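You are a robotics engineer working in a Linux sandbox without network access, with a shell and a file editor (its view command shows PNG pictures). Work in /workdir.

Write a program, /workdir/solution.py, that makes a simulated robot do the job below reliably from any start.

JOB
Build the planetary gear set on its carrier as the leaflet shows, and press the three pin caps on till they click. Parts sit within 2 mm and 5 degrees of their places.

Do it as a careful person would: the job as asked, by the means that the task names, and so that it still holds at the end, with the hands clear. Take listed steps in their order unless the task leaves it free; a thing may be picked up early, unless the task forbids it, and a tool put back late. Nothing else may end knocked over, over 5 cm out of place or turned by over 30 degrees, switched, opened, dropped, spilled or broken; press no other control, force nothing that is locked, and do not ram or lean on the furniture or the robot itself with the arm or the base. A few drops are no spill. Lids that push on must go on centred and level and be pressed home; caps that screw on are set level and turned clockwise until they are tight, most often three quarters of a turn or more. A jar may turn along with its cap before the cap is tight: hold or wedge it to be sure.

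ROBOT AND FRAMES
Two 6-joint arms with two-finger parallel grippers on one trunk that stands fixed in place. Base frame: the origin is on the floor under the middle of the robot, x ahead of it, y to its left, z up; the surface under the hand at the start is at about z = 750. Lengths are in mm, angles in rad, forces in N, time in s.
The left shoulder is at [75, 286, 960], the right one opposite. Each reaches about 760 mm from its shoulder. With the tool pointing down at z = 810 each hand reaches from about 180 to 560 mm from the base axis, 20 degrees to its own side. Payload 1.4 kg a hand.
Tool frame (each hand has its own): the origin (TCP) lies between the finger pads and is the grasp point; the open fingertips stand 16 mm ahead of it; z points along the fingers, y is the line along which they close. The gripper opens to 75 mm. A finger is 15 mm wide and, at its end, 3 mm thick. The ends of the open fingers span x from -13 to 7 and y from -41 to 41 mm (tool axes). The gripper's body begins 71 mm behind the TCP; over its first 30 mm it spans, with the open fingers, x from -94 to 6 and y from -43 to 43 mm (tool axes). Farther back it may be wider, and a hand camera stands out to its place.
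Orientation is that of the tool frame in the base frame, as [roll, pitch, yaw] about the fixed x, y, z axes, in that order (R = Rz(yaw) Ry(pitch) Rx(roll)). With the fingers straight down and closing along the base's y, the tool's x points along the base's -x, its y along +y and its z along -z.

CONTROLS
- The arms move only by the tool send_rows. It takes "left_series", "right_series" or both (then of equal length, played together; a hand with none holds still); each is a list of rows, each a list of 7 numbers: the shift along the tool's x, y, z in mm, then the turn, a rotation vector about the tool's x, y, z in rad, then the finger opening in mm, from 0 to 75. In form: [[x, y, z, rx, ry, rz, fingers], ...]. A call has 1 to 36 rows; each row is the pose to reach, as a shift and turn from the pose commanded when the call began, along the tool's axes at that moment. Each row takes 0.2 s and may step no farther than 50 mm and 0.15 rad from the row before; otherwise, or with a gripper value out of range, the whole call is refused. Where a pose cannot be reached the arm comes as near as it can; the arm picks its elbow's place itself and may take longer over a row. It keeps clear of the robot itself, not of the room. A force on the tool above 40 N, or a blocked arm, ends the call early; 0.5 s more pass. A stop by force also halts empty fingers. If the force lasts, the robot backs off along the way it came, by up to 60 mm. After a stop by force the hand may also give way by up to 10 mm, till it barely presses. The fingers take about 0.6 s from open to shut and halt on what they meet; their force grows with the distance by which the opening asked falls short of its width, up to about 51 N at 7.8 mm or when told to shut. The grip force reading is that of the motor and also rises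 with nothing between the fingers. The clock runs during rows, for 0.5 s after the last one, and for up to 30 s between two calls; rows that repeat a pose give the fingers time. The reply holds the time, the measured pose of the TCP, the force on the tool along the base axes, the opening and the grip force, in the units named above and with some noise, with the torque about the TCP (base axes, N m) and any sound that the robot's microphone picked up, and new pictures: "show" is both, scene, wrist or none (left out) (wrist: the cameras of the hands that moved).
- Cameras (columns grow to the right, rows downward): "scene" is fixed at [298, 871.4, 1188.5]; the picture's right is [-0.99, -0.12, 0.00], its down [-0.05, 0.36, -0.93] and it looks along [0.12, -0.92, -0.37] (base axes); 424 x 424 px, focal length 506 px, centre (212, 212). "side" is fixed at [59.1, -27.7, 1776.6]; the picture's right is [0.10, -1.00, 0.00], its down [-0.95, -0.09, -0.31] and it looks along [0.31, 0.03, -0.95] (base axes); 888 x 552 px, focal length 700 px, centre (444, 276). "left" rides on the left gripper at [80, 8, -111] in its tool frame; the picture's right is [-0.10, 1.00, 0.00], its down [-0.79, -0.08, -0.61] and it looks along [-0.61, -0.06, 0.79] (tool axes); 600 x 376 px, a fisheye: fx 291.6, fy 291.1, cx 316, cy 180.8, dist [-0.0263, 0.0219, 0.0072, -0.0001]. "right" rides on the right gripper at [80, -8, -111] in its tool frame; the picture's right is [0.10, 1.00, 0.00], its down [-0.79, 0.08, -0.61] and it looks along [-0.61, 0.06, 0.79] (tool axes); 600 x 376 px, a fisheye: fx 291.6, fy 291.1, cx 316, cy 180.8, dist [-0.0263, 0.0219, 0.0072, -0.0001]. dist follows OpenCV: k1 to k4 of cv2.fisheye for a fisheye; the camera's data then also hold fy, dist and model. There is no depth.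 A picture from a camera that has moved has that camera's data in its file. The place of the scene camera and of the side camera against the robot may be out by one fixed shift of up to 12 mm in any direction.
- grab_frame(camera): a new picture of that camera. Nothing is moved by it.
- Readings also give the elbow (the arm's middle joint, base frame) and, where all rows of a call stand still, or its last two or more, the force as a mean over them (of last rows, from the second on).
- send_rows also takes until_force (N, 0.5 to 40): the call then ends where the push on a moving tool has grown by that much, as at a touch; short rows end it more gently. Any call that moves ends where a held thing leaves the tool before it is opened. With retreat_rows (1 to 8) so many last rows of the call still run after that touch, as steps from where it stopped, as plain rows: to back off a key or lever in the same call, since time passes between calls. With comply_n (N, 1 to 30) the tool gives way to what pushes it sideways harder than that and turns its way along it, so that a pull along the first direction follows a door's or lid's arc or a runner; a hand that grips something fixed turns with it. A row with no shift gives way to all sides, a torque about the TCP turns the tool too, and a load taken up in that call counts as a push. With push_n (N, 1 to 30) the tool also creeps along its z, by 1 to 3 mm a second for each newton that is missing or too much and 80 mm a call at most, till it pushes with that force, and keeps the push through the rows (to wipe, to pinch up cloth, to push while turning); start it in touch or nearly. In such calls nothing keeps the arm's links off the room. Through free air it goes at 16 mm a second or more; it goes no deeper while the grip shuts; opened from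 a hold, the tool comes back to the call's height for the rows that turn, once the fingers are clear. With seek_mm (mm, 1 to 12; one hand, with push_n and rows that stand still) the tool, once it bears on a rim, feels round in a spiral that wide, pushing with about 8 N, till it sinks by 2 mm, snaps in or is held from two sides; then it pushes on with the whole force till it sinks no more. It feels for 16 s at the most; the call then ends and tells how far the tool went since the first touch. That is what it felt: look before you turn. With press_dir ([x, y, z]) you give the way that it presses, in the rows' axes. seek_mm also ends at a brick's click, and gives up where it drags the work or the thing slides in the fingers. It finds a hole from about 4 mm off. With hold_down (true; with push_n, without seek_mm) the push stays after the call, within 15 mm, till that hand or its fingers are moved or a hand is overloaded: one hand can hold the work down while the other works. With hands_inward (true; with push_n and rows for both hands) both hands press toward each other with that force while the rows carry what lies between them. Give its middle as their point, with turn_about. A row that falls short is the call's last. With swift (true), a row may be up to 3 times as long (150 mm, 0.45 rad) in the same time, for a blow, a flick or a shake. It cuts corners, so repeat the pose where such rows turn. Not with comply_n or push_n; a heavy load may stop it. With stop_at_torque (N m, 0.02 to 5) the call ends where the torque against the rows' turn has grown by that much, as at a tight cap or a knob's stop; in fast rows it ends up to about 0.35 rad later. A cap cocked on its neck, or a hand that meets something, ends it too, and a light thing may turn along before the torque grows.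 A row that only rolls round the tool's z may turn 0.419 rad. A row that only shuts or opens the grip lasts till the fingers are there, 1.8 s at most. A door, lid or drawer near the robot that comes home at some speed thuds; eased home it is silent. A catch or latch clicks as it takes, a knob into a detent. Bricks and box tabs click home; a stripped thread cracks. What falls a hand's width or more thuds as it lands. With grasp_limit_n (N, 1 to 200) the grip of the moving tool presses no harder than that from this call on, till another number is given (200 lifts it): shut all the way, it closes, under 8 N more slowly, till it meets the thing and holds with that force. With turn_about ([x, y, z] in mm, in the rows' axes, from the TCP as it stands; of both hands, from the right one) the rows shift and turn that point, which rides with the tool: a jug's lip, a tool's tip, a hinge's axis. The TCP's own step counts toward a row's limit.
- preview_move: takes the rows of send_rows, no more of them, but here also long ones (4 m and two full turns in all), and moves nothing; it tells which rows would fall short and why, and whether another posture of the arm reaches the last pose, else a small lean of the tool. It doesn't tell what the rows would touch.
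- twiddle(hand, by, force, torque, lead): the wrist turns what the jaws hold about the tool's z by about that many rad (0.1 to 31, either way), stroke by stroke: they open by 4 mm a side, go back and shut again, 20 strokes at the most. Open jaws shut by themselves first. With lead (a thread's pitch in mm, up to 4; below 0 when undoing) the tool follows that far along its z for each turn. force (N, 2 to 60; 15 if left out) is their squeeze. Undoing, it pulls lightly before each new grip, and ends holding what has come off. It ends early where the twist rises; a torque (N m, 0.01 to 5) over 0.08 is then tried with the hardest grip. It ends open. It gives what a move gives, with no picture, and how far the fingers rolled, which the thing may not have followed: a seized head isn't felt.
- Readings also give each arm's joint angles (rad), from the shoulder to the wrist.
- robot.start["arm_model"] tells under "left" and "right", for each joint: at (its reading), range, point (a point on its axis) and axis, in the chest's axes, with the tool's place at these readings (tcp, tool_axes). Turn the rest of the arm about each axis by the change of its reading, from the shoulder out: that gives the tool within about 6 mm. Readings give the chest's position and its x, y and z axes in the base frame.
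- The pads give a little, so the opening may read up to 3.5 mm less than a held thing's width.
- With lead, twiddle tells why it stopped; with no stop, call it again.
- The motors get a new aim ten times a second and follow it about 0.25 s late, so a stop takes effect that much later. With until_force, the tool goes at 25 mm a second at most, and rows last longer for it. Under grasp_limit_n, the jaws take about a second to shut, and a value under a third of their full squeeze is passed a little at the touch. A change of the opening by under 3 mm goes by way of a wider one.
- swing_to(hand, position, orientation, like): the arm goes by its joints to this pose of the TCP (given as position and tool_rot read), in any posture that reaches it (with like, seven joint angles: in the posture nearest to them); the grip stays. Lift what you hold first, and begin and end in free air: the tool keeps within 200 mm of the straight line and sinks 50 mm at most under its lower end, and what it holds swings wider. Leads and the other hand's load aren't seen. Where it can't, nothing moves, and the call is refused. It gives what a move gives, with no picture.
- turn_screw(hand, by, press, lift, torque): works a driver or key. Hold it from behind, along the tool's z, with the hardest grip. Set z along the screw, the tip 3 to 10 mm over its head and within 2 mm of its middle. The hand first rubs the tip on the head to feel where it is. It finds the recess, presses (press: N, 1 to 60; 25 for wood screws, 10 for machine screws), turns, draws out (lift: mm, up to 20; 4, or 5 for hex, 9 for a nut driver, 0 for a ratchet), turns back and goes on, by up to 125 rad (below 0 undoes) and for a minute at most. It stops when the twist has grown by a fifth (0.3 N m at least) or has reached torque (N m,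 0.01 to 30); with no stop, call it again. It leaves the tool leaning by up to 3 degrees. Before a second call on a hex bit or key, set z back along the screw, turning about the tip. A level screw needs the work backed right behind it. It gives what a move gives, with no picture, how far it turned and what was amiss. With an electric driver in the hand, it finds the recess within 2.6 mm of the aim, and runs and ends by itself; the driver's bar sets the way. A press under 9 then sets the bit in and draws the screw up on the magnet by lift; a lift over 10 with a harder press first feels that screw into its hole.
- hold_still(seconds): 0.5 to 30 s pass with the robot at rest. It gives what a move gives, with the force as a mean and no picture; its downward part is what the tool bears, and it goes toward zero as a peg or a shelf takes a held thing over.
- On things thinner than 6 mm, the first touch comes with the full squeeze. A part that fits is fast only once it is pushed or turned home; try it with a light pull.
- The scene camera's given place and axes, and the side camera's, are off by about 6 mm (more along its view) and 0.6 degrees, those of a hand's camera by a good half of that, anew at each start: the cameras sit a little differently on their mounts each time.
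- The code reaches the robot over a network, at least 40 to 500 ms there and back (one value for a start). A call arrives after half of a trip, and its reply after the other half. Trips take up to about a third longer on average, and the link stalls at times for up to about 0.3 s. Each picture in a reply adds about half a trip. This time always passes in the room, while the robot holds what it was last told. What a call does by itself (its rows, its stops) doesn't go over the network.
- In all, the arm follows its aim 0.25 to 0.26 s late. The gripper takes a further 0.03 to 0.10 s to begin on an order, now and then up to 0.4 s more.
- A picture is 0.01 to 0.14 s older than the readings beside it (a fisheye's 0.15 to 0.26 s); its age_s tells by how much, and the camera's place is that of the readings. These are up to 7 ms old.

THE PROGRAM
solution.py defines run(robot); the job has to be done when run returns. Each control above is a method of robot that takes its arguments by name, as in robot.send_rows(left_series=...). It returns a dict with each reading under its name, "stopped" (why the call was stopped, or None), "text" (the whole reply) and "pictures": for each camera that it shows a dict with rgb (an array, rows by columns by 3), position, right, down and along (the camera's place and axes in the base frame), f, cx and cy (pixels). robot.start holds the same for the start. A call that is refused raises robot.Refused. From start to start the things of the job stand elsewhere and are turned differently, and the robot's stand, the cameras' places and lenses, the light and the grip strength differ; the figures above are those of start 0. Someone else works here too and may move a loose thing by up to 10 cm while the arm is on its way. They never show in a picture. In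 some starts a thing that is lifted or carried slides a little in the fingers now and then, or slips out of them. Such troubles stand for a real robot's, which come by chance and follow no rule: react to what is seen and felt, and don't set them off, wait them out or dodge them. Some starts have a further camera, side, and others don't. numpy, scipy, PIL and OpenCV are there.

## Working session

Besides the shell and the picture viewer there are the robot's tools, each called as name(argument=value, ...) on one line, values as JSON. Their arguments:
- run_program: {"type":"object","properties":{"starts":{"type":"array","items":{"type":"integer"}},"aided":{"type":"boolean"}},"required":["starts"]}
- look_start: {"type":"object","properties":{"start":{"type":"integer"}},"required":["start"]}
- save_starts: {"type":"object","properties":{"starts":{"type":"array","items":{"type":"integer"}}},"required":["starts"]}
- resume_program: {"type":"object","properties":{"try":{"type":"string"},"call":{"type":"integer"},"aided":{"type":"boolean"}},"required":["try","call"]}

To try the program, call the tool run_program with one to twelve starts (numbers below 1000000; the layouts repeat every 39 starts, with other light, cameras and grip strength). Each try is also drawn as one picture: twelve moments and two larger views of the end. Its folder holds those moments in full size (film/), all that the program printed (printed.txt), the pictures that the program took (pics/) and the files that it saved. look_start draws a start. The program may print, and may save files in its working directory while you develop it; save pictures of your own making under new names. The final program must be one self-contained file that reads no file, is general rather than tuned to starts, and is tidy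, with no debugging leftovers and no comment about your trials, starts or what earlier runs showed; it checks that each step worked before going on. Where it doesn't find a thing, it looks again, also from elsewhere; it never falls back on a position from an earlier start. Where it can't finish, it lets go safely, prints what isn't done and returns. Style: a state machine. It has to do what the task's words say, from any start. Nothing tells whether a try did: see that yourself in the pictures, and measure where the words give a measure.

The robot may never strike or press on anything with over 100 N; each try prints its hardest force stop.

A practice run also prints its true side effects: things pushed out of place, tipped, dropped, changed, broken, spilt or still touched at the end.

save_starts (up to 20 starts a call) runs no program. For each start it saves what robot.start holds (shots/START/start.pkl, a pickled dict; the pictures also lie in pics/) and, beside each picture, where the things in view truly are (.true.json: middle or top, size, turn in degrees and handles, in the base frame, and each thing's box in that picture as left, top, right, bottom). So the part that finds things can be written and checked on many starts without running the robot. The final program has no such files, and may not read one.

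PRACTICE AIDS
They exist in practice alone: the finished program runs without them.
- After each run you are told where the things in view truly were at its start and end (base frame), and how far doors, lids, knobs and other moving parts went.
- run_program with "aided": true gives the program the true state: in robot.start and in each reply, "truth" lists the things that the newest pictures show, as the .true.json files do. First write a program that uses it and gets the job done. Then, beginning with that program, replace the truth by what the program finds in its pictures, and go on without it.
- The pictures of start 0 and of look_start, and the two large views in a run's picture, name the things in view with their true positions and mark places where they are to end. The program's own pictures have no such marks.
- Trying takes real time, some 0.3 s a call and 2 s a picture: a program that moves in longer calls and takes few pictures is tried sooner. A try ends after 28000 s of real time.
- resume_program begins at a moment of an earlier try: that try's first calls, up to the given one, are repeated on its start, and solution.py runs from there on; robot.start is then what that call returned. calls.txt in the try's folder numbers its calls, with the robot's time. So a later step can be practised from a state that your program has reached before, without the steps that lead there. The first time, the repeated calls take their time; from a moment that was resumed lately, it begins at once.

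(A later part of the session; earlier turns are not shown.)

```bash
cd /workdir && wc -l src/*.py && cat build.sh dev_run.py src/debug.py && cat src/10_base.py src/20_shapes.py
```

```text
  160 src/10_base.py
  155 src/20_shapes.py
  319 src/30_view.py
  186 src/40_world.py
  208 src/50_arm.py
  146 src/55_scout.py
  126 src/60_plan.py
  184 src/70_handle.py
  184 src/80_job.py
   51 src/debug.py
 1719 total
#!/bin/bash
# build.sh [experiment.py]
cd /workdir; cat src/[0-9]*.py > core.py
if [ -n "$1" ]; then cat core.py src/debug.py "$@" > solution.py; else cp core.py solution.py; fi
python3 -c "import ast;ast.parse(open('/workdir/solution.py').read())"
CK = None
def checkpoint(job, state):
    note('STATE', state.__name__)
    if state.__name__ in ('choose', 'place'): dump((job, state.__name__), 'ck_%d.pkl' % job.robot.n)
def resumed(job): return getattr(job, job.resume) if hasattr(job, 'resume') else None
def run(robot):
    robot = Spy(robot); t = time.time()
    try:
        if CK:
            job, job.resume = load(CK, robot); robot.n = int(CK.split('_')[-1][:-4])
        else:
            job = Job(robot)
        job.run()
    finally:
        save(start=dict(robot.start, pictures={k: bare(v) for k, v in robot.start['pictures'].items()}), world=job.world); print('left to do', len(job.steps), job.doubts, 'real %.0f' % (time.time() - t))


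# ---- development hooks
import pickle, time, io, os
LOG = []
np.set_printoptions(precision=2, suppress=True, linewidth=170)
def bare(lens): return {k: v for k, v in lens.items() if k != 'rgb'}
class Spy:
    def __init__(s, r): s.r = r; s.start = r.start; s.Refused = r.Refused; s.n = 0
    def __getattr__(s, name):
        f = getattr(s.r, name)
        def call(**kw):
            o = f(**kw); s.n += 1
            for pic in o.get('pictures', {}).values(): pic['sum'] = int(pic['rgb'].sum(dtype=np.int64))
            LOG.append(dict(name=name, kw=kw, o=dict(o, pictures={k: bare(v) for k, v in o.get('pictures', {}).items()}), n=s.n, t=time.time()))
            extra = [l for l in o.get('text', '').split('\n') if not l.startswith(('time:', 'left_', 'right_', 'chest', 'left joints', 'right joints')) and l.strip()]
            if extra: note('   ', {k: v for k, v in kw.items() if 'series' not in k}, ' | '.join(extra)[:200])
            return o
        return call
def _names():
    g = globals(); d = {id(v): k for k, v in g.items() if isinstance(v, (type, Kind)) and k[0] != '_' and getattr(v, '__module__', __name__) == __name__}
    d.update({id(s): ('step', i) for i, s in enumerate(LEAFLET)}); return d
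def dump(obj, path):
    names = _names()
    class P(pickle.Pickler):
        def persistent_id(s, o):
            if isinstance(o, Spy): return 'ROBOT'
            return names.get(id(o))
    with open(path, 'wb') as f: P(f, 2).dump(obj)
def load(path, robot=None):
    class U(pickle.Unpickler):
        def persistent_load(s, k):
            if k == 'ROBOT': return robot
            if isinstance(k, tuple): return LEAFLET[k[1]]
            return globals()[k]
    return U(open(path, 'rb')).load()
VIEWS = []
def keep(tag, view, *items):
    """Remember a view with the shapes fitted in it."""
    VIEWS.append(dict(tag=tag, lens=bare(view.lens), tool=view.tool.copy(), mount=view.mount, opening=view.opening, items=list(items), n=LOG[-1]['n'] if LOG else 0))
def save(**kw): dump(dict(LOG=LOG, VIEWS=VIEWS, **kw), 'log.pkl')
NOTES = []
def note(*a, show=False):
    t = ' '.join(str(x) for x in a); t = '%d %s' % (LOG[-1]['n'] if LOG else 0, t)
    with open('notes.txt', 'a') as f: f.write(t + '\n')
    if show: print(t)
def say(*a): note('*', *a)
CK = None
def checkpoint(job, state):
    note('STATE', state.__name__)
    if state.__name__ in ('choose', 'place'): dump((job, state.__name__), 'ck_%d.pkl' % job.robot.n)
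"""Build the planetary gear set on its carrier and press the three pin caps home.

The hand cameras find the parts and, as a by-product, calibrate the arms. Every part
is picked, measured in the fingers, lined up with the carrier in the same picture,
lowered by touch and checked. Lengths are in mm, angles in rad, forces in N.
"""
from dataclasses import dataclass, field, replace
from itertools import islice, product

import cv2
import numpy as np
from scipy.spatial.transform import Rotation

HANDS = ("left", "right")
TABLE = 750.0
UP = np.array([0.0, 0.0, 1.0])
DEG = np.pi / 180
FULL_OPEN = 75.0
SAFE_HEIGHT = 872.0                         # of the empty tool while it travels
FINGERTIP = np.array([7.0, 0.0, 16.0])      # the fingers' leading corner, tool frame


# ---------------------------------------------------------------- rigid motions

def frame(axes=np.eye(3), at=(0, 0, 0)):
    pose = np.eye(4)
    pose[:3, :3], pose[:3, 3] = axes, at
    return pose


def spin(vector):
    return cv2.Rodrigues(np.asarray(vector, float))[0]


def upright(at, yaw=0.0):
    return frame(spin(yaw * UP), at)


def inverse(pose):
    return frame(pose[:3, :3].T, -pose[:3, :3].T @ pose[:3, 3])


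def carry(pose, points):
    return np.asarray(points, float) @ pose[:3, :3].T + pose[:3, 3]


def nudged(pose, change):
    """The pose shifted by change[:3] and turned on the spot by change[3:], in outer axes."""
    return frame(spin(change[3:]) @ pose[:3, :3], pose[:3, 3] + change[:3])


def raised(pose, height):
    return frame(pose[:3, :3], pose[:3, 3] + height * UP)


def change_to(goal, pose):
    """The change that nudges pose onto goal."""
    turn = Rotation.from_matrix(goal[:3, :3] @ pose[:3, :3].T).as_rotvec()
    return np.r_[goal[:3, 3] - pose[:3, 3], turn]


def stride(goal, pose, pace):
    """How many rows it takes from a pose to goal."""
    change = change_to(goal, pose)
    return max(length(change[:3]) / pace, length(change[3:]) / 0.1)


def straight(start, goal, pace):
    """The rows' poses from start to goal."""
    count = int(stride(goal, start, pace)) + 1
    return [nudged(start, change_to(goal, start) * k / count) for k in range(1, count + 1)]


def lever(offsets):
    """How points at these offsets from a pose's origin move with a change of the pose."""
    offsets = np.atleast_2d(offsets)
    turning = np.cross(np.eye(3), offsets[:, None]).transpose(0, 2, 1)
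    return np.concatenate([np.broadcast_to(np.eye(3), turning.shape), turning], 2)


def tool_axes(heading, lean):
    """Fingers down and closing level, their tips leaning towards the heading."""
    return spin(heading * UP) @ spin([0, -lean, 0]) @ np.diag([-1.0, 1, -1])


def yaw_of(pose):
    return np.arctan2(pose[1, 0] - pose[0, 1], pose[0, 0] + pose[1, 1])


def tilt_of(pose):
    return np.arccos(np.clip(pose[2, 2], -1, 1))


def turn_from_upright(axis):
    return unit(np.cross(UP, axis)) * np.arccos(np.clip(axis[2], -1, 1))


def wrapped(angle, period=2 * np.pi):
    return (angle + period / 2) % period - period / 2


def polar(radius, angle, z=0.0):
    return np.stack(np.broadcast_arrays(radius * np.cos(angle), radius * np.sin(angle), z), -1)


def length(vectors):
    return np.sqrt(np.einsum("...i,...i", vectors, vectors))


def unit(vectors):
    return vectors / (length(vectors)[..., None] + 1e-12)


class Chain:
    """An arm's kinematics as its motors read them."""
    JOINTS = [0, 1, 3, 4, 5, 6]

    def __init__(self, start, hand):
        model = start["arm_model"][hand]
        chest = np.round(start["chest position"], -1)
        self.axes = unit(np.array(model["axis"], float)[self.JOINTS])
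        self.points = np.array(model["point"])[self.JOINTS] + chest
        self.home = np.array(model["at"])[self.JOINTS]
        self.limits = np.array(model["range"])[self.JOINTS]
        axes = Rotation.from_matrix(np.array(model["tool_axes"]).T).as_matrix()
        self.tool = frame(axes, model["tcp"] + chest)
        self.base = self.points[0]

    def forward(self, angles):
        """The tool's pose and the matrix of its changes with the joint angles."""
        pose, axes, points = np.eye(4), [], []
        for axis, point, turn in zip(self.axes, self.points, angles - self.home):
            axes.append(pose[:3, :3] @ axis)
            points.append(carry(pose, point))
            turned = spin(axis * turn)
            pose = pose @ frame(turned, point - turned @ point)
        pose = pose @ self.tool
        return pose, np.vstack([np.cross(axes, pose[:3, 3] - points).T, np.transpose(axes)])

    def solve(self, goal, guess=None):
        """Joint angles for a tool pose, or None if there are none."""
        if guess is None:
            out = carry(goal, [-44, 0, -240]) - self.base
            bearing, heading = np.arctan2(out[1], out[0]), np.arctan2(goal[1, 1], goal[0, 1]) - np.pi / 2
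            guess = [-bearing, 0.5, 1.6, 0.8, np.pi / 2, wrapped(heading - bearing)]
        angles = np.array(guess, float)
        for _ in range(16):
            pose, slopes = self.forward(angles)
            step = np.linalg.solve(slopes, change_to(goal, pose))
            angles += step / max(1.0, np.abs(step).max() / 0.4)
            if np.abs(step).max() < 1e-4:
                return wrapped(angles)
            angles[2] = max(angles[2], 0.1)
        return None

    def slack(self, angles):
        """How far the joints are from their limits and the elbow from straight."""
        if angles is None:
            return -1.0
        return min((angles - self.limits[:, 0]).min(), (self.limits[:, 1] - angles).min(), angles[2] - 0.35)


# ---------------------------------------------------------------- the parts

@dataclass(frozen=True)
class Edge:
    """A visible edge of a round feature, in the frame of its part (origin mid-underside).

    With a top it is the outline of a wall from z to top, otherwise a rim at z, of which
    only the near (half = 1) or the far half (-1) may show. The picture gets darker (-1)
    or brighter (1) going outwards over it, or either (0).
    """
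    radius: float
    z: float
    outwards: int = 0
    half: int = 0
    top: float = None
    at: tuple = (0.0, 0.0)
    arm_end: bool = False   # only the half away from the part's axis exists

    def moved(self, offset):
        return replace(self, z=self.z + offset[2], top=self.top and self.top + offset[2],
                       at=tuple(self.at + np.asarray(offset[:2])))

    def trace(self, eye):
        """Points along the edge as seen from eye, with its outward normals and tangents."""
        towards = np.arctan2(eye[1] - self.at[1], eye[0] - self.at[0])
        if self.top is None:
            count = int(np.clip(4 * self.radius, 20, 160))
            angles = (np.arange(count) + 0.5) * 2 * np.pi / count
            angles = towards + angles[self.half * np.cos(angles) >= 0.15 * abs(self.half)]
            if self.arm_end:
                angles = angles[polar(1, angles)[:, :2] @ self.at > 0]
            heights, tangents = self.z, polar(1, angles + np.pi / 2)
        else:
            count = int((self.top - self.z) / 2) + 1
            aside = np.arccos(min(1.0, self.radius / length(eye[:2] - self.at)))
            angles = np.repeat([towards - aside, towards + aside], count)
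            heights, tangents = np.tile(np.linspace(self.z, self.top, count), 2), np.tile(UP, (2 * count, 1))
        return polar(self.radius, angles, heights) + [*self.at, 0], polar(1, angles), tangents


@dataclass(frozen=True)
class Solid:
    """An upright cylinder or tube that hides what lies behind it and is in the fingers' way."""
    radius: float
    z: float
    top: float
    inner: float = -np.inf
    at: tuple = (0.0, 0.0)

    def moved(self, offset):
        return replace(self, z=self.z + offset[2], top=self.top + offset[2], at=tuple(self.at + np.asarray(offset[:2])))

    def hides(self, points, eye):
        """Which points it hides from eye; those on its own surface get no margin."""
        sight, centre = eye - points, self.at - points[:, :2]
        margin = np.where(length(centre) > self.radius + 1.5, 1.0, -1.0)
        enter, leave = ((z - points[:, 2]) / sight[:, 2] for z in (self.z - margin, self.top + margin))
        enter = np.maximum(enter, 0)
        closest = np.clip((centre * sight[:, :2]).sum(1) / (sight[:, :2] ** 2).sum(1), enter, leave)
        near, *ends = (length(centre - along[:, None] * sight[:, :2]) for along in (closest, enter, leave))
        return (points[:, 2] < self.top - 0.6) & (near < self.radius + margin) & (np.maximum(*ends) > self.inner)

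    def clearance(self, points):
        distance = length(points[:, :2] - self.at)
        return np.maximum(np.maximum(distance - self.radius, self.inner - distance), points[:, 2] - self.top).min()


@dataclass(frozen=True)
class Hold:
    """How a part is gripped."""
    width: float
    tips: float             # height of the fingertips over the part's underside
    tilt: float             # degrees by which it is rocked where it does not go in
    twist: float = 0.0      # and turned to and fro
    aside: float = 0.0      # distance of the grip from the part's axis


@dataclass(frozen=True)
class Kind:
    name: str
    count: int
    radius: float
    height: float
    edges: tuple
    solids: tuple = ()
    hold: Hold = None
    folds: int = 0          # teeth or arms


def at_pins(*features, reach=1.0):
    return tuple(f.moved(pin * reach) for pin in PINS for f in features)


PINS = polar(33.0, np.arange(3) * 2 * np.pi / 3)
DISC_HEIGHT = 30.0          # of the carrier's face, the origin of its frame, over the table
PIN_TOP, POST_TOP = 35.0, 26.0

CARRIER = Kind("carrier", 1, 58, PIN_TOP,
               (Edge(58.1, 0, -1), Edge(10.9, 1.7), Edge(6, 4, top=23), Edge(6, 24.6, half=1), Edge(4.6, POST_TOP))
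               + at_pins(Edge(4.9, 2, top=20), Edge(4.9, 0, 1, 1), Edge(4, 24.5, top=32), Edge(4, 33.8, half=1),
                         Edge(2.8, PIN_TOP)),
               (Solid(58, -30, -1), Solid(6, 0, POST_TOP))
               + at_pins(Solid(4.9, 0, 22), Solid(4, 22, PIN_TOP)))
WASHER = Kind("washer", 3, 12, 2, (Edge(12, 2), Edge(5.1, 2)), (Solid(12, 0, 0.8),), Hold(24, 0, 9))
BEARING = Kind("bearing", 3, 8, 20, (Edge(8, 20, -1), Edge(5, 19.8, 1), Edge(7.6, 1, 0, 1), Edge(7.7, 2, top=17)),
               (Solid(8, 0, 20),), Hold(16, 7, 5))
SUN = Kind("sun", 1, 20, 46, (Edge(10.9, 46), Edge(6.3, 46, 1), Edge(10.9, 22, top=44), Edge(10.9, 20, 0, 1)),
           (Solid(19.5, 0, 20), Solid(11, 20, 46)), Hold(22, 28, 4), folds=18)
PLANET = Kind("planet", 3, 16.5, 20, (Edge(8.15, 19.6, 1),), (Solid(16.5, 0, 20),), Hold(32.5, 7, 3, 6), folds=15)
RING = Kind("ring", 1, 57, 19, (Edge(57, 19, -1),), (Solid(57, 0, 19, 46),), Hold(10, 5, 1.5, 4, 52), folds=48)
SPIDER = Kind("spider", 1, 44, 16,
              (Edge(16.9, 16, -1), Edge(12.2, 16, 1)) + at_pins(Edge(3.9, 4, 1), Edge(10.9, 4, -1, arm_end=True)),
              (Solid(17, 0, 16),) + at_pins(Solid(11, 0, 4)) + at_pins(Solid(11, 0, 4), reach=0.65), Hold(34, 6, 3, 2), folds=3)
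CAP = Kind("cap", 3, 8, 11, (Edge(8.1, 11, 0, -1), Edge(7.9, 1.2, 0, 1), Edge(8, 1.5, top=9.5)), (Solid(8, 0, 11),), Hold(16, 3, 4))
KINDS = (CARRIER, RING, SPIDER, SUN, PLANET, WASHER, BEARING, CAP)


@dataclass(frozen=True)
class Step:
    """One part's place on the carrier, and the height at which it first meets something there."""
    kind: Kind
    seat: tuple
    entry: float


def on_pins(kind, z, entry):
    return tuple(Step(kind, tuple(pin + z * UP), entry) for pin in PINS)


LEAFLET = (*on_pins(WASHER, 0, PIN_TOP), *on_pins(BEARING, 2, PIN_TOP), Step(SUN, (0, 0, 2), POST_TOP),
           *on_pins(PLANET, 2, PIN_TOP), Step(RING, (0, 0, 0), 22), Step(SPIDER, (0, 0, 22.5), 48),
           *on_pins(CAP, 26.5, PIN_TOP))

# One finger's corners and the stretches of its outline; y counts outwards from its pad.
FINGER = np.array([[7, 0, 16], [7, 3, 16], [-7, 0, 16], [-7, 3, 16], [6, 7.5, -7], [-23, 7.5, -7], [-23, 0, -7],
                   [6, 26, -48], [-50, 26, -45], [6, 27, -66], [6, 0, -66], [-50, 0, -45], [-55, 0, -66]], float)
FINGER_OUTLINE = (([7, 2.9, 14.5], [6.3, 6.55, -4], 14), ([5.9, 9.35, -11], [5.5, 18.6, -35], 6),
                  ([-6.8, 0, 14.5], [-28.5, 0, -14], 14), ([7, 0.4, 16], [7, 2.3, 16], 4))


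def finger_points(points, opening, side):
    return (np.asarray(points) + [0, opening / 2, 0]) * [1, side, 1]


def hand_points(opening):
    """Points on the fingers, the gripper's body and its camera, in the tool frame."""
    finger = []
    for z in (16, 11, 6, 1, -4, -9, -15, -22, -30, -39, -48, -58):
        back, thick = np.interp(z, [-66, -45, -14, 16], [-55, -50, -28, -7]), np.interp(z, [-48, -35, -4, 16], [26, 19, 6.5, 3])
        finger += [(x, y, z) for x in np.linspace(back, 7, int((7 - back) / 6) + 1) for y in (0, thick)]
    body = [(x, y, -70) for x in np.linspace(-94, 6, 6) for y in np.linspace(-50, 50, 6)]
    camera = [(x, y, z) for x in (40, 68, 94) for y in (-22, 0, 22) for z in (-99, -126)]
    return np.vstack([finger_points(finger, opening, -1), finger_points(finger, opening, 1), body, camera])
```

```bash
cd /workdir && cat src/30_view.py src/40_world.py
```

```text
# ---------------------------------------------------------------- pictures

FINE = (2.5, 2, 1.5, 1.5)
COARSE = (12, 10, 8, 6, 4, *FINE)


def sample(image, pixels):
    flat = np.asarray(pixels, np.float32).reshape(-1, 2)
    padded = np.pad(flat, ((0, -len(flat) % 512 + 512), (0, 0))).reshape(-1, 512, 2)
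    values = cv2.remap(image, padded, None, cv2.INTER_LINEAR)
    return values.reshape(-1, *image.shape[2:])[:len(flat)].reshape(np.shape(pixels)[:-1] + image.shape[2:])


class View:
    """A hand camera's picture, with the best estimate of where the tool was."""

    def __init__(self, picture, tool, mount, opening):
        self.lens, self.tool, self.mount, self.opening = picture, tool, mount, opening
        self.rgb = picture["rgb"].astype(np.float32)
        self.clear = self._clear_pixels()

    @property
    def camera(self):
        return self.tool @ self.mount

    @property
    def eye(self):
        return self.camera[:3, 3]

    def project(self, points):
        local, lens = carry(inverse(self.camera), points), self.lens
        off_axis = length(local[..., :2]) + 1e-9
        angle = np.arctan2(off_axis, local[..., 2])
        bent = angle * np.polyval([*lens["dist"][::-1], 1], angle ** 2)
        return local[..., :2] * (bent / off_axis)[..., None] * [lens["f"], lens["fy"]] + [lens["cx"], lens["cy"]]

    def _clear_pixels(self):
        """1 where the picture shows the room rather than the gripper or the lens's rim."""
        clear = np.zeros(self.rgb.shape[:2], np.uint8)
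        cv2.circle(clear, (int(self.lens["cx"]), int(self.lens["cy"])), 292, 1, -1)
        clear[:2], clear[:, :2], clear[:, -2:], clear[262:] = 0, 0, 0, 0
        for side in (-1, 1):
            corners = self.project(carry(self.tool, finger_points(FINGER, self.opening, side)))
            for piece in (corners[:7], corners[4:]):
                cv2.fillConvexPoly(clear, cv2.convexHull(np.round(piece).astype(np.int32)), 0)
        return cv2.erode(clear, np.ones((5, 5), np.uint8)).astype(np.float32)

    def shows(self, points):
        return sample(self.clear, self.project(points)) > 0.99

    def cues(self):
        """Per pixel: how unlike the green mat, how bright (log) and how orange it is."""
        smooth = cv2.GaussianBlur(self.rgb, (0, 0), 0.9)
        red, green, blue = np.moveaxis(smooth, 2, 0)
        mat = (self.clear > 0) & (green > 1.08 * np.maximum(red, blue) + 1)
        if mat.sum() > 500:
            smooth = smooth * np.float32([40, 58, 45] / np.median(smooth[mat], 0))
        red, green, blue = np.moveaxis(smooth, 2, 0)
        light = smooth.mean(2) + 8
        foreign = np.clip(1.15 - (green - np.maximum(red, blue)) / light / 0.2, 0, 1)
        orange = np.clip((np.minimum(red, 1.5 * green) - blue) / (light + 12) / 0.45, 0, 1) * (red > 0.95 * green)
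        return np.dstack([foreign, np.log(light / 56), orange, np.ones_like(light)]) * self.clear[..., None]

    def contrast(self, pixels, normals, outwards, offsets):
        """The strength of the edge across each normal, at these offsets along it (half a pixel apart)."""
        offsets = np.r_[offsets[0] - 1, offsets[0] - 0.5, offsets, offsets[-1] + 0.5, offsets[-1] + 1]
        line = pixels[:, None] + offsets[:, None] * normals[:, None]
        along = normals[:, None, ::-1] * [1, -1]
        profile = sum(sample(self.rgb, line + k * along) for k in (-0.8, 0, 0.8)) / 3
        slope = profile[:, 4:] + profile[:, 3:-1] - profile[:, 1:-3] - profile[:, :-4]
        strength = length(slope) * (slope.sum(2) * outwards[:, None] >= 0)
        return strength / (profile.mean((1, 2))[:, None] + 40)


@dataclass
class Fit:
    pose: np.ndarray
    support: float          # share of the edge points in view that lie on an edge of the picture
    seen: float             # share of the edge points that are in view

    def good(self, support=0.5, seen=0.3):
        return self.support >= support and self.seen >= seen


def trace_edges(view, edges, solids, pose, blockers=()):
    """The points of the edges that the view should show, in the part's frame."""
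    eye = carry(inverse(pose), view.eye)
    traced = [edge.trace(eye) for edge in edges]
    points, normals, tangents = (np.vstack(column) for column in zip(*traced))
    outwards = np.concatenate([np.full(len(t[0]), edge.outwards) for edge, t in zip(edges, traced)])
    shown = view.shows(carry(pose, points))
    for owner, bodies in ((pose, solids), *blockers):
        relative = inverse(owner) @ pose
        for solid in bodies:
            shown &= ~solid.hides(carry(relative, points), carry(relative, eye))
    return points[shown], normals[shown], tangents[shown], outwards[shown], shown.mean()


def edge_pixels(view, pose, points, normals, tangents):
    pixels = view.project(carry(pose, points))
    across = unit(view.project(carry(pose, points + 0.1 * tangents)) - pixels)[:, ::-1] * [1, -1]
    out = view.project(carry(pose, points + 0.1 * normals)) - pixels
    return pixels, across * np.where((across * out).sum(1) < 0, -1, 1)[:, None]


def pixel_slopes(view, pose, points, across):
    """How far the points move across their edges with a change of the pose."""
    world = carry(pose, points)
    moves = view.project(world[:, None] + 0.01 * np.eye(3)) - view.project(world)[:, None]
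    return np.einsum("nip,np,nij->nj", moves * 100, across, lever(world - pose[:3, 3]))


def align(view, trace, pose, spread, reach, widths=FINE):
    """Fit traced edges to the picture, starting from a pose that is right to within spread.

    A search of all shifts of up to reach pixels comes first, then rounds of robust least
    squares, in which each point looks for its edge within these widths.
    """
    change, stiffness, fresh = np.zeros(6), np.diag(1 / np.square(spread)), True
    for width in (reach, *widths):
        current = nudged(pose, change)
        points, normals, tangents, outwards, seen = trace(current)
        if len(points) < 6:
            return Fit(pose, 0.0, seen)
        pixels, across = edge_pixels(view, current, points, normals, tangents)
        offsets = np.arange(-2 * np.ceil(width) - 1, 2 * np.ceil(width) + 2) / 2
        strength = view.contrast(pixels, across, outwards, offsets)
        index = np.arange(len(points))
        if fresh:
            fresh = False
            shifts = np.stack(np.meshgrid(offsets[1::2], offsets[1::2]), -1).reshape(-1, 2)
            shifts = shifts[length(shifts) <= reach]
            votes = np.sqrt(strength)[index, np.round(2 * (shifts @ across.T - offsets[0])).astype(int)].mean(1)
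            miss = across @ shifts[np.argmax(votes * (1 - 0.1 * (length(shifts) / reach) ** 2))]
            weight = np.ones(len(points))
        else:
            peak = 1 + np.argmax((strength * np.exp(-0.5 * (offsets / width) ** 2))[:, 1:-1], 1)
            before, best, after = (strength[index, peak + k] for k in (-1, 0, 1))
            miss = offsets[peak] + np.clip((after - before) / (4 * (2 * best - before - after) + 1e-6), -0.5, 0.5)
            found = (best >= np.maximum(before, after)) & (best > 0.2)
            weight = found * np.minimum(1, best / 0.6) / (1 + (3 * miss / width) ** 2)
        slopes = pixel_slopes(view, current, points, across)
        weighted = slopes.T * weight * min(4, 120 / len(points))
        change = change + np.linalg.solve(weighted @ slopes + stiffness, weighted @ miss - stiffness @ change)
    return Fit(nudged(pose, change), float(np.mean(found & (np.abs(miss) < 0.8))), seen)


def fit_shape(view, shape, pose, spread, reach, blockers=(), widths=FINE):
    return align(view, lambda at: trace_edges(view, shape.edges, shape.solids, at, blockers), pose, spread, reach, widths)


def fit_fingers(view):
    """Where the fingers really are, as a pose of the tool."""
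    lines = [np.linspace(*finger_points([a, b], view.opening, side), count)
             for side in (-1, 1) for a, b, count in FINGER_OUTLINE]
    tangents = np.vstack([np.gradient(line, axis=0) for line in lines])
    traced = np.vstack(lines), tangents, unit(tangents), np.zeros(len(tangents)), 1.0
    starts = [nudged(view.tool, np.r_[depth * view.camera[:3, 2], 0, 0, 0]) for depth in range(-15, 16, 3)]
    fits = [align(view, lambda at: traced, start, spread_of(5, 5, 0.05 * DEG, 0.05 * DEG), 14) for start in starts]
    return max(fits, key=lambda fit: fit.support)


def spread_of(shift, height, tilt, yaw):
    return np.array([shift, shift, height, tilt, tilt, yaw])


class TopView:
    """A view's cues as maps of level planes, one cell to a square millimetre."""
    FOREIGN, LIGHT, ORANGE = range(3)

    def __init__(self, view, middle, half_width):
        self.view, self.cues, self.planes = view, view.cues(), {}
        steps = np.arange(4 * (half_width // 2) + 1.0) - half_width
        self.cells = np.stack(np.meshgrid(middle[0] + steps, middle[1] + steps, indexing="ij"), -1)
        self.steep = length(self.cells - view.eye[:2]) < 1.5 * (view.eye[2] - TABLE)

    def would_show(self, part):
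        rim = carry(part.pose, polar(part.kind.radius + 8, np.arange(8) * np.pi / 4, [[0], [part.kind.height]]))
        return bool(self.view.shows(rim).all() and length(part.place - self.view.eye[:2]) < 1.1 * (self.view.eye[2] - TABLE))

    def plane(self, height):
        if height not in self.planes:
            corners = np.dstack([self.cells[::4, ::4], np.full(self.steep[::4, ::4].shape, TABLE + height)])
            pixels = sample(self.view.project(corners).astype(np.float32), (self.cells - self.cells[0, 0])[..., ::-1] / 4)
            self.planes[height] = cv2.remap(self.cues, pixels, None, cv2.INTER_LINEAR)
        return self.planes[height]

    def mean(self, cue, height, inner, outer, share=0.75):
        """A cue's mean over a ring round each cell; NaN where too little of the ring is in view."""
        steps = np.arange(-np.ceil(outer), np.ceil(outer) + 1)
        distance = np.hypot(steps[:, None], steps)
        ring = np.float32((distance >= inner) & (distance <= outer))
        total, shown = cv2.split(cv2.filter2D(self.plane(height)[..., [cue, 3]].copy(), -1, ring / ring.sum(),
                                              borderType=cv2.BORDER_CONSTANT))
        return np.where(shown > share, total / np.maximum(shown, share), np.nan)

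    def likeness(self, kind):
        """Per cell, the tests that a part of this kind standing there passes with values above 0."""
        def body(*ring):
            return (self.mean(self.FOREIGN, *ring) - 0.65) / 0.3

        def mat(*ring):
            return (0.55 - self.mean(self.FOREIGN, *ring, share=0.4)) / 0.4

        def light(*ring):
            return self.mean(self.LIGHT, *ring)

        def orange(*ring):
            return self.mean(self.ORANGE, *ring)

        def steel(*ring):
            return np.minimum((light(*ring) - 0.3) / 0.3, (0.4 - orange(*ring)) / 0.2)

        if kind is CARRIER:
            return body(30, 45, 55), mat(0, 84, 92), light(30, 45, 55) - light(30, 61, 65) - 0.1, orange(8, 62, 72) * 20 - 0.3
        if kind is RING:
            return steel(19, 51, 56), mat(10, 5, 30), mat(10, 68, 74), light(19, 51, 56) - light(19, 38, 45)
        if kind is SPIDER:
            arms = self.mean(self.FOREIGN, 4, 24, 38)
            return steel(16, 13, 16), light(16, 13, 16) - light(16, 0, 9) - 0.3, mat(2, 48, 54), 1 - abs(arms - 0.45) / 0.25
        if kind is SUN:
            return body(20, 0, 17), body(3, 0, 17), body(46, 0, 10), mat(10, 28, 33), (-0.2 - light(20, 0, 17)) / 0.5
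        if kind is PLANET:
            return steel(20, 9, 12.5), body(3, 9, 12.5), mat(10, 24, 28), light(20, 9, 12.5) - light(20, 0, 6) - 0.3
        if kind is WASHER:
            return (orange(2, 0, 12) - 0.25) / 0.5, (0.2 - orange(2, 15, 19)) / 0.2, mat(2, 17, 24)
        if kind is BEARING:
            return steel(20, 5.5, 7.5), body(10, 0, 6), mat(10, 14, 18), light(20, 5.5, 7.5) - light(20, 0, 3.5) - 0.2
        hole = np.maximum(*(light(z, 5.5, 7.5) - light(z, 0, 3.5) for z in (11, 17)))
        return (body(10, 0, 6), body(2, 0, 6), mat(5, 12, 15), (0.3 - hole) / 0.2, (1.1 - light(11, 0, 6)) / 0.5,
                (0.15 - orange(10, 0, 6)) / 0.1)

    def candidates(self, kind):
        tests = np.minimum(np.nan_to_num(self.likeness(kind), nan=-1), 1.5)
        score = np.where((tests.min(0) > 0) & self.steep, tests.min(0) + tests.mean(0), 0)
        for _ in range(kind.count + 3):
            cell = np.unravel_index(score.argmax(), score.shape)
            if score[cell] <= 0:
                return
            yield self.cells[cell]
            score[length(self.cells - self.cells[cell]) < kind.radius + 6] = 0


def rest_height(kind):
    return TABLE + DISC_HEIGHT * (kind is CARRIER)


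def locate(view, kind, pose, reach):
    """Fit a part near the given upright pose, finding the turn of arms or pins as well."""
    spread = spread_of(8, length(pose[:3, 3] - view.eye) / 100, 0.7 * DEG, 4 * DEG)
    if kind is CARRIER:
        spread = spread_of(15, 15, 4 * DEG, 4 * DEG)
        pose = fit_shape(view, replace(kind, edges=kind.edges[:1], solids=()), pose, spread, reach, widths=COARSE).pose
    elif kind is SPIDER:
        pose = fit_shape(view, replace(kind, edges=kind.edges[:2], solids=()), pose, spread, reach).pose
    else:
        return fit_shape(view, kind, pose, spread, reach)
    return fit_shape(view, kind, best_turn(view, kind, pose, 60), spread, 2)


def locate_washer(view, orange, pose, reach):
    """Fit a washer, which may lie aslant, starting from the outline of its patch of colour."""
    sight = view.eye - pose[:3, 3]
    axes = np.linalg.svd(sight[None])[2][1:]
    pixels = view.project(pose[:3, 3] + (np.dstack(np.mgrid[-80:81, -80:81])[..., ::-1] / 4) @ axes)
    outline = max(cv2.findContours(np.uint8(sample(orange, pixels) > 0.6), cv2.RETR_EXTERNAL, cv2.CHAIN_APPROX_NONE)[0],
                  key=len, default=[])
    flat = fit_shape(view, WASHER, pose, spread_of(8, length(sight) / 50, 8 * DEG, DEG), reach)
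    if flat.support > 0.65 or len(outline) < 100:
        return flat
    middle, (narrow, wide), angle = cv2.fitEllipse(outline)
    local = (outline[:, 0] - middle) @ spin(angle * DEG * UP)[:2, :2]
    miss = (1 - 1 / length(local / [narrow / 2, wide / 2])) * length(local) / 4
    centre = pose[:3, 3] + (np.array(middle) - 80) / 4 @ axes
    if not 90 < wide < 112 or narrow > 0.8 * wide or not view.shows(centre + polar(15, np.arange(8) * np.pi / 4)[:, :2] @ axes).all():
        return flat
    slant = np.arccos(np.clip((narrow - 8) / (wide - 4), 0, 1))
    axis = unit(sight) * np.cos(slant) + polar(np.sin(slant), angle * DEG)[:2] @ axes
    axis = max(axis, 2 * (axis @ unit(sight)) * unit(sight) - axis, key=lambda axis: axis[2])
    return Fit(frame(spin(turn_from_upright(axis)), centre - axis), float(np.mean(np.abs(miss) < 0.5)), 1.0)


def best_turn(view, shape, pose, degrees, blockers=()):
    """The pose turned about its axis, by so many degrees at most, to where the edges are strongest."""
    turns = [pose @ upright([0, 0, 0], yaw) for yaw in np.arange(-degrees, degrees + 1, 1.5) * DEG]
    return max(turns, key=lambda turned: edge_strength(view, shape, turned, blockers))


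def edge_strength(view, shape, pose, blockers):
    points, normals, tangents, outwards, _ = trace_edges(view, shape.edges, shape.solids, pose, blockers)
    if not len(points):
        return 0.0
    pixels, across = edge_pixels(view, pose, points, normals, tangents)
    return np.sqrt(view.contrast(pixels, across, outwards, np.array([-0.5, 0, 0.5])).max(1)).mean()


def covers(shape, pose, point, eye):
    """Whether a part takes up the spot of the picture where a point is seen."""
    beyond = point + (point - eye) * (point[2] - TABLE + 3) / (eye[2] - point[2])
    beyond, eye = carry(inverse(pose), [beyond, eye])
    return any(solid.hides(beyond[None], eye)[0] for solid in shape.solids)


def detect(top, kinds, known=()):
    """The parts on the table that a top view shows, as (kind, fit) pairs; known are (shape, pose) pairs."""
    found, taken, view, eye = [], list(known), top.view, top.view.eye
    for kind in kinds:
        for place in top.candidates(kind):
            pose = upright([*place, rest_height(kind)])
            if any(covers(*other, pose[:3, 3] + 0.7 * kind.height * UP, eye) for other in taken):
                continue
            reach = np.ceil(1 + 1500 / length(pose[:3, 3] - eye))
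            fit = locate_washer(view, top.cues[..., top.ORANGE], pose, reach) if kind is WASHER else locate(view, kind, pose, reach)
            if fit.good(0.45 if len(kind.edges) > 2 or kind is PLANET else 0.55, 0.5):
                found.append((kind, fit))
                taken.append((kind, fit.pose))
    return found


# ---------------------------------------------------------------- map and calibration

@dataclass(eq=False)
class Part:
    kind: Kind
    pose: np.ndarray
    belief: float = 0.0     # rises with each sighting, falls when its place is seen empty
    present: bool = True
    trusted: bool = False   # whether the calibration may rest on it
    handed: bool = False    # whether it has been set down on its way
    shape: Kind = None      # its kind's, together with what has been built onto it
    normals: list = field(default_factory=list)     # pairs of axes that look alike from where it was seen

    def __post_init__(self):
        self.shape = self.kind

    def build_on(self, step):
        self.shape = replace(self.shape, edges=self.shape.edges + tuple(e.moved(step.seat) for e in step.kind.edges),
                             solids=self.shape.solids + tuple(s.moved(step.seat) for s in step.kind.solids))

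    @property
    def place(self):
        return self.pose[:2, 3]

    @property
    def slant(self):
        """The turn out of the level that agrees best with the last sightings."""
        pairs = np.array(self.normals[-4:] or [(UP, UP)])
        options = pairs.reshape(-1, 3)
        misses = length(options[:, None, None] - pairs).min(2).sum(1) + 0.15 * length(options - UP)
        return turn_from_upright(options[misses.argmin()])

    @property
    def aslant(self):
        return length(self.slant) > 15 * DEG

    @property
    def perched(self):
        """Whether it lies on or against something."""
        return self.aslant or self.pose[2, 3] > TABLE + 4


@dataclass(eq=False)
class Shot:
    """One picture's lines of sight to points of parts."""
    hand: str
    reading: np.ndarray
    effects: np.ndarray     # of the arm's errors on the tool's pose
    drift: np.ndarray = field(default_factory=lambda: np.zeros(6))
    sights: list = field(default_factory=list)


class Mat:
    """Where the table has been seen bare. Anything else is taken to be the higher the wider it is."""
    CELL = 2.0
    CORNER = np.array([120.0, -560.0])
    CELLS = np.dstack([CORNER + CELL * np.dstack(np.mgrid[:340, :560]), np.full((340, 560), TABLE)])

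    def __init__(self):
        self.bare = self.weight = self.room = self.depth = np.zeros(self.CELLS.shape[:2], np.float32)

    def note(self, view, cues):
        """Average a view in; near and new ones count the most."""
        foreign, _, _, clear = cv2.split(cv2.remap(cues, view.project(self.CELLS).astype(np.float32), None, cv2.INTER_LINEAR))
        distance = length(self.CELLS - view.eye)
        weight = (clear > 0.99) * (distance < min(380.0, 2 * (view.eye[2] - TABLE))) * (250 / distance) ** 4
        share = weight / (self.weight + weight + 1e-9)
        self.bare = np.float32(self.bare + share * ((foreign < 0.42) - self.bare))
        self.weight = np.minimum(self.weight + weight, 3.0)

    def vacate(self, part):
        self.bare = np.maximum(self.bare, length(self.CELLS[..., :2] - part.place) < part.kind.radius + 3)

    def refresh(self, parts):
        """Work out the distances to and into what is neither bare mat nor one of these parts."""
        known = np.uint8(self.bare > 0.3)
        for part in parts:
            row, column = np.round((part.place - self.CORNER) / self.CELL).astype(int)
            cv2.circle(known, (int(column), int(row)), int((part.kind.radius + 5) / self.CELL), 1, -1)
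        known = cv2.morphologyEx(known, cv2.MORPH_CLOSE, np.ones((3, 3), np.uint8))
        self.room, self.depth = (self.CELL * cv2.distanceTransform(mask, cv2.DIST_L2, 3) for mask in (known, 1 - known))

    def at(self, layer, points):
        return sample(layer, (points[..., 1::-1] - self.CORNER[::-1]) / self.CELL)

    def clearance(self, points):
        above = points[:, 2] - TABLE - 12 - 1.4 * np.minimum(self.at(self.depth, points), 60)
        return np.maximum(self.at(self.room, points) + 3 - self.at(self.depth, points), above).min()


class World:
    """The parts' places and the arms' errors, adjusted together to agree with all pictures.

    An arm's errors are offsets of its joints, its base and its tool. What these leave
    unexplained in a picture (play, sag) is that picture's drift.
    """
    ERROR_SPREAD = np.r_[np.array([1.5, 1.5, 1.5, 2, 2, 3]) * DEG,
                         spread_of(2, 2, 0.3 * DEG, 0.1 * DEG), spread_of(1.5, 1.5, 0.4 * DEG, 0.4 * DEG)]
    DRIFT_SPREAD = spread_of(1.4, 1.3, 0.35 * DEG, 0.2 * DEG)
    SIGHT_SPREAD = 0.0016

    def __init__(self):
        self.errors = {hand: np.zeros(len(self.ERROR_SPREAD)) for hand in HANDS}
        self.mounts, self.parts, self.shots, self.mat = {}, [], [], Mat()
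        self.failures = []      # places and headings at which the hand has failed in this step

    def standing(self):
        return [part for part in self.parts if part.present]

    def of_kind(self, kind):
        return sorted((p for p in self.parts if p.kind is kind and p.present), key=lambda p: -p.belief)

    def tool_pose(self, shot):
        return nudged(shot.reading, shot.effects @ self.errors[shot.hand] + shot.drift)

    def add_sight(self, shot, view, part, pose):
        """Note that the shot shows the part at this pose."""
        if part.kind is CARRIER:
            points = np.vstack([polar(58, np.arange(6) * np.pi / 3), PINS + PIN_TOP * UP])
        else:
            points = np.array([part.kind.height * UP])
        if part.kind.folds == 3 or part.kind is CARRIER:
            turn = yaw_of(part.pose) - yaw_of(pose)
            pose = pose @ upright([0, 0, 0], turn - wrapped(turn, 2 * np.pi / 3))
        if part.kind is WASHER:
            sight, axis = unit(view.eye - pose[:3, 3]), pose[:3, 2]
            part.normals.append((axis, 2 * (axis @ sight) * sight - axis))
        rays = unit(carry(inverse(view.camera) @ pose, points))
        shot.sights += [(part, point, ray) for point, ray in zip(points, rays)]

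    def turn(self, part, angle):
        """Note that a part has been turned; earlier sightings stay with the points that they were of."""
        part.pose = part.pose @ upright([0, 0, 0], angle)
        for shot in self.shots:
            shot.sights = [(owner, point @ spin(angle * UP) if owner is part else point, ray) for owner, point, ray in shot.sights]

    def adjust(self, rounds=2):
        """Least squares over all shots, with each shot's drift eliminated on the way."""
        parts = [part for part in self.parts if part.trusted]
        shots = [shot for shot in self.shots if any(part.trusted for part, _, _ in shot.sights)]
        size = len(self.ERROR_SPREAD)
        spread = np.concatenate([self.ERROR_SPREAD] * 2 + [[100, 100, 6 if p.kind is WASHER else 0.01, 1] for p in parts])
        rests = [rest_height(p.kind) + p.aslant * p.kind.radius * np.sin(length(p.slant)) for p in parts]
        for _ in range(rounds):
            normal = np.diag(spread ** -2.0)
            offsets = [[0, 0, part.pose[2, 3] - rest, 0] for part, rest in zip(parts, rests)]
            pull = -normal @ np.concatenate([self.errors[hand] for hand in HANDS] + offsets)
            drifts = []
            for shot in shots:
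                miss, by_drift, by_rest = self._misses(shot, parts, len(spread))
                inner = np.linalg.inv(by_drift.T @ by_drift + np.diag(self.DRIFT_SPREAD ** -2.0))
                link, own = by_drift.T @ by_rest, -by_drift.T @ miss - shot.drift / self.DRIFT_SPREAD ** 2
                normal += by_rest.T @ by_rest - link.T @ inner @ link
                pull += -by_rest.T @ miss - link.T @ inner @ own
                drifts.append((inner @ own, inner @ link))
            step = np.linalg.solve(normal, pull)
            for shot, (own, link) in zip(shots, drifts):
                shot.drift = shot.drift + own - link @ step
            for index, hand in enumerate(HANDS):
                self.errors[hand] = self.errors[hand] + step[index * size:(index + 1) * size]
            for part, (x, y, z, yaw) in zip(parts, step[2 * size:].reshape(-1, 4)):
                part.pose = nudged(part.pose, np.array([x, y, z, 0, 0, yaw]))

    def _misses(self, shot, parts, unknowns):
        """By how much the shot's lines of sight miss their points, and the slopes of that."""
        tool, size = self.tool_pose(shot), len(self.ERROR_SPREAD)
        camera = tool @ self.mounts[shot.hand]
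        owners, points, rays = zip(*(sight for sight in shot.sights if sight[0].trusted))
        origins = np.array([part.pose[:3, 3] for part in owners])
        points = np.array([carry(part.pose, point) for part, point in zip(owners, points)])
        rays, offsets = np.array(rays) @ camera[:3, :3].T, points - camera[:3, 3]
        across = (np.eye(3) - rays[:, :, None] * rays[:, None]) / (length(offsets) * self.SIGHT_SPREAD)[:, None, None]
        miss = np.einsum("nij,nj->ni", across, offsets)
        if shot.drift.any():
            trust = 1 / np.sqrt(1 + (length(miss) / 3) ** 2)
            across, miss = across * trust[:, None, None], miss * trust[:, None]
        by_drift = -(across @ lever(points - tool[:3, 3])).reshape(-1, 6)
        by_rest = np.zeros((len(by_drift), unknowns))
        first = HANDS.index(shot.hand) * size
        by_rest[:, first:first + size] = by_drift @ shot.effects
        for row, (part, slopes) in enumerate(zip(owners, across @ lever(points - origins))):
            first = 2 * size + 4 * parts.index(part)
            by_rest[3 * row:3 * row + 3, first:first + 4] = slopes[:, [0, 1, 2, 5]]
        return miss.ravel(), by_drift, by_rest
```

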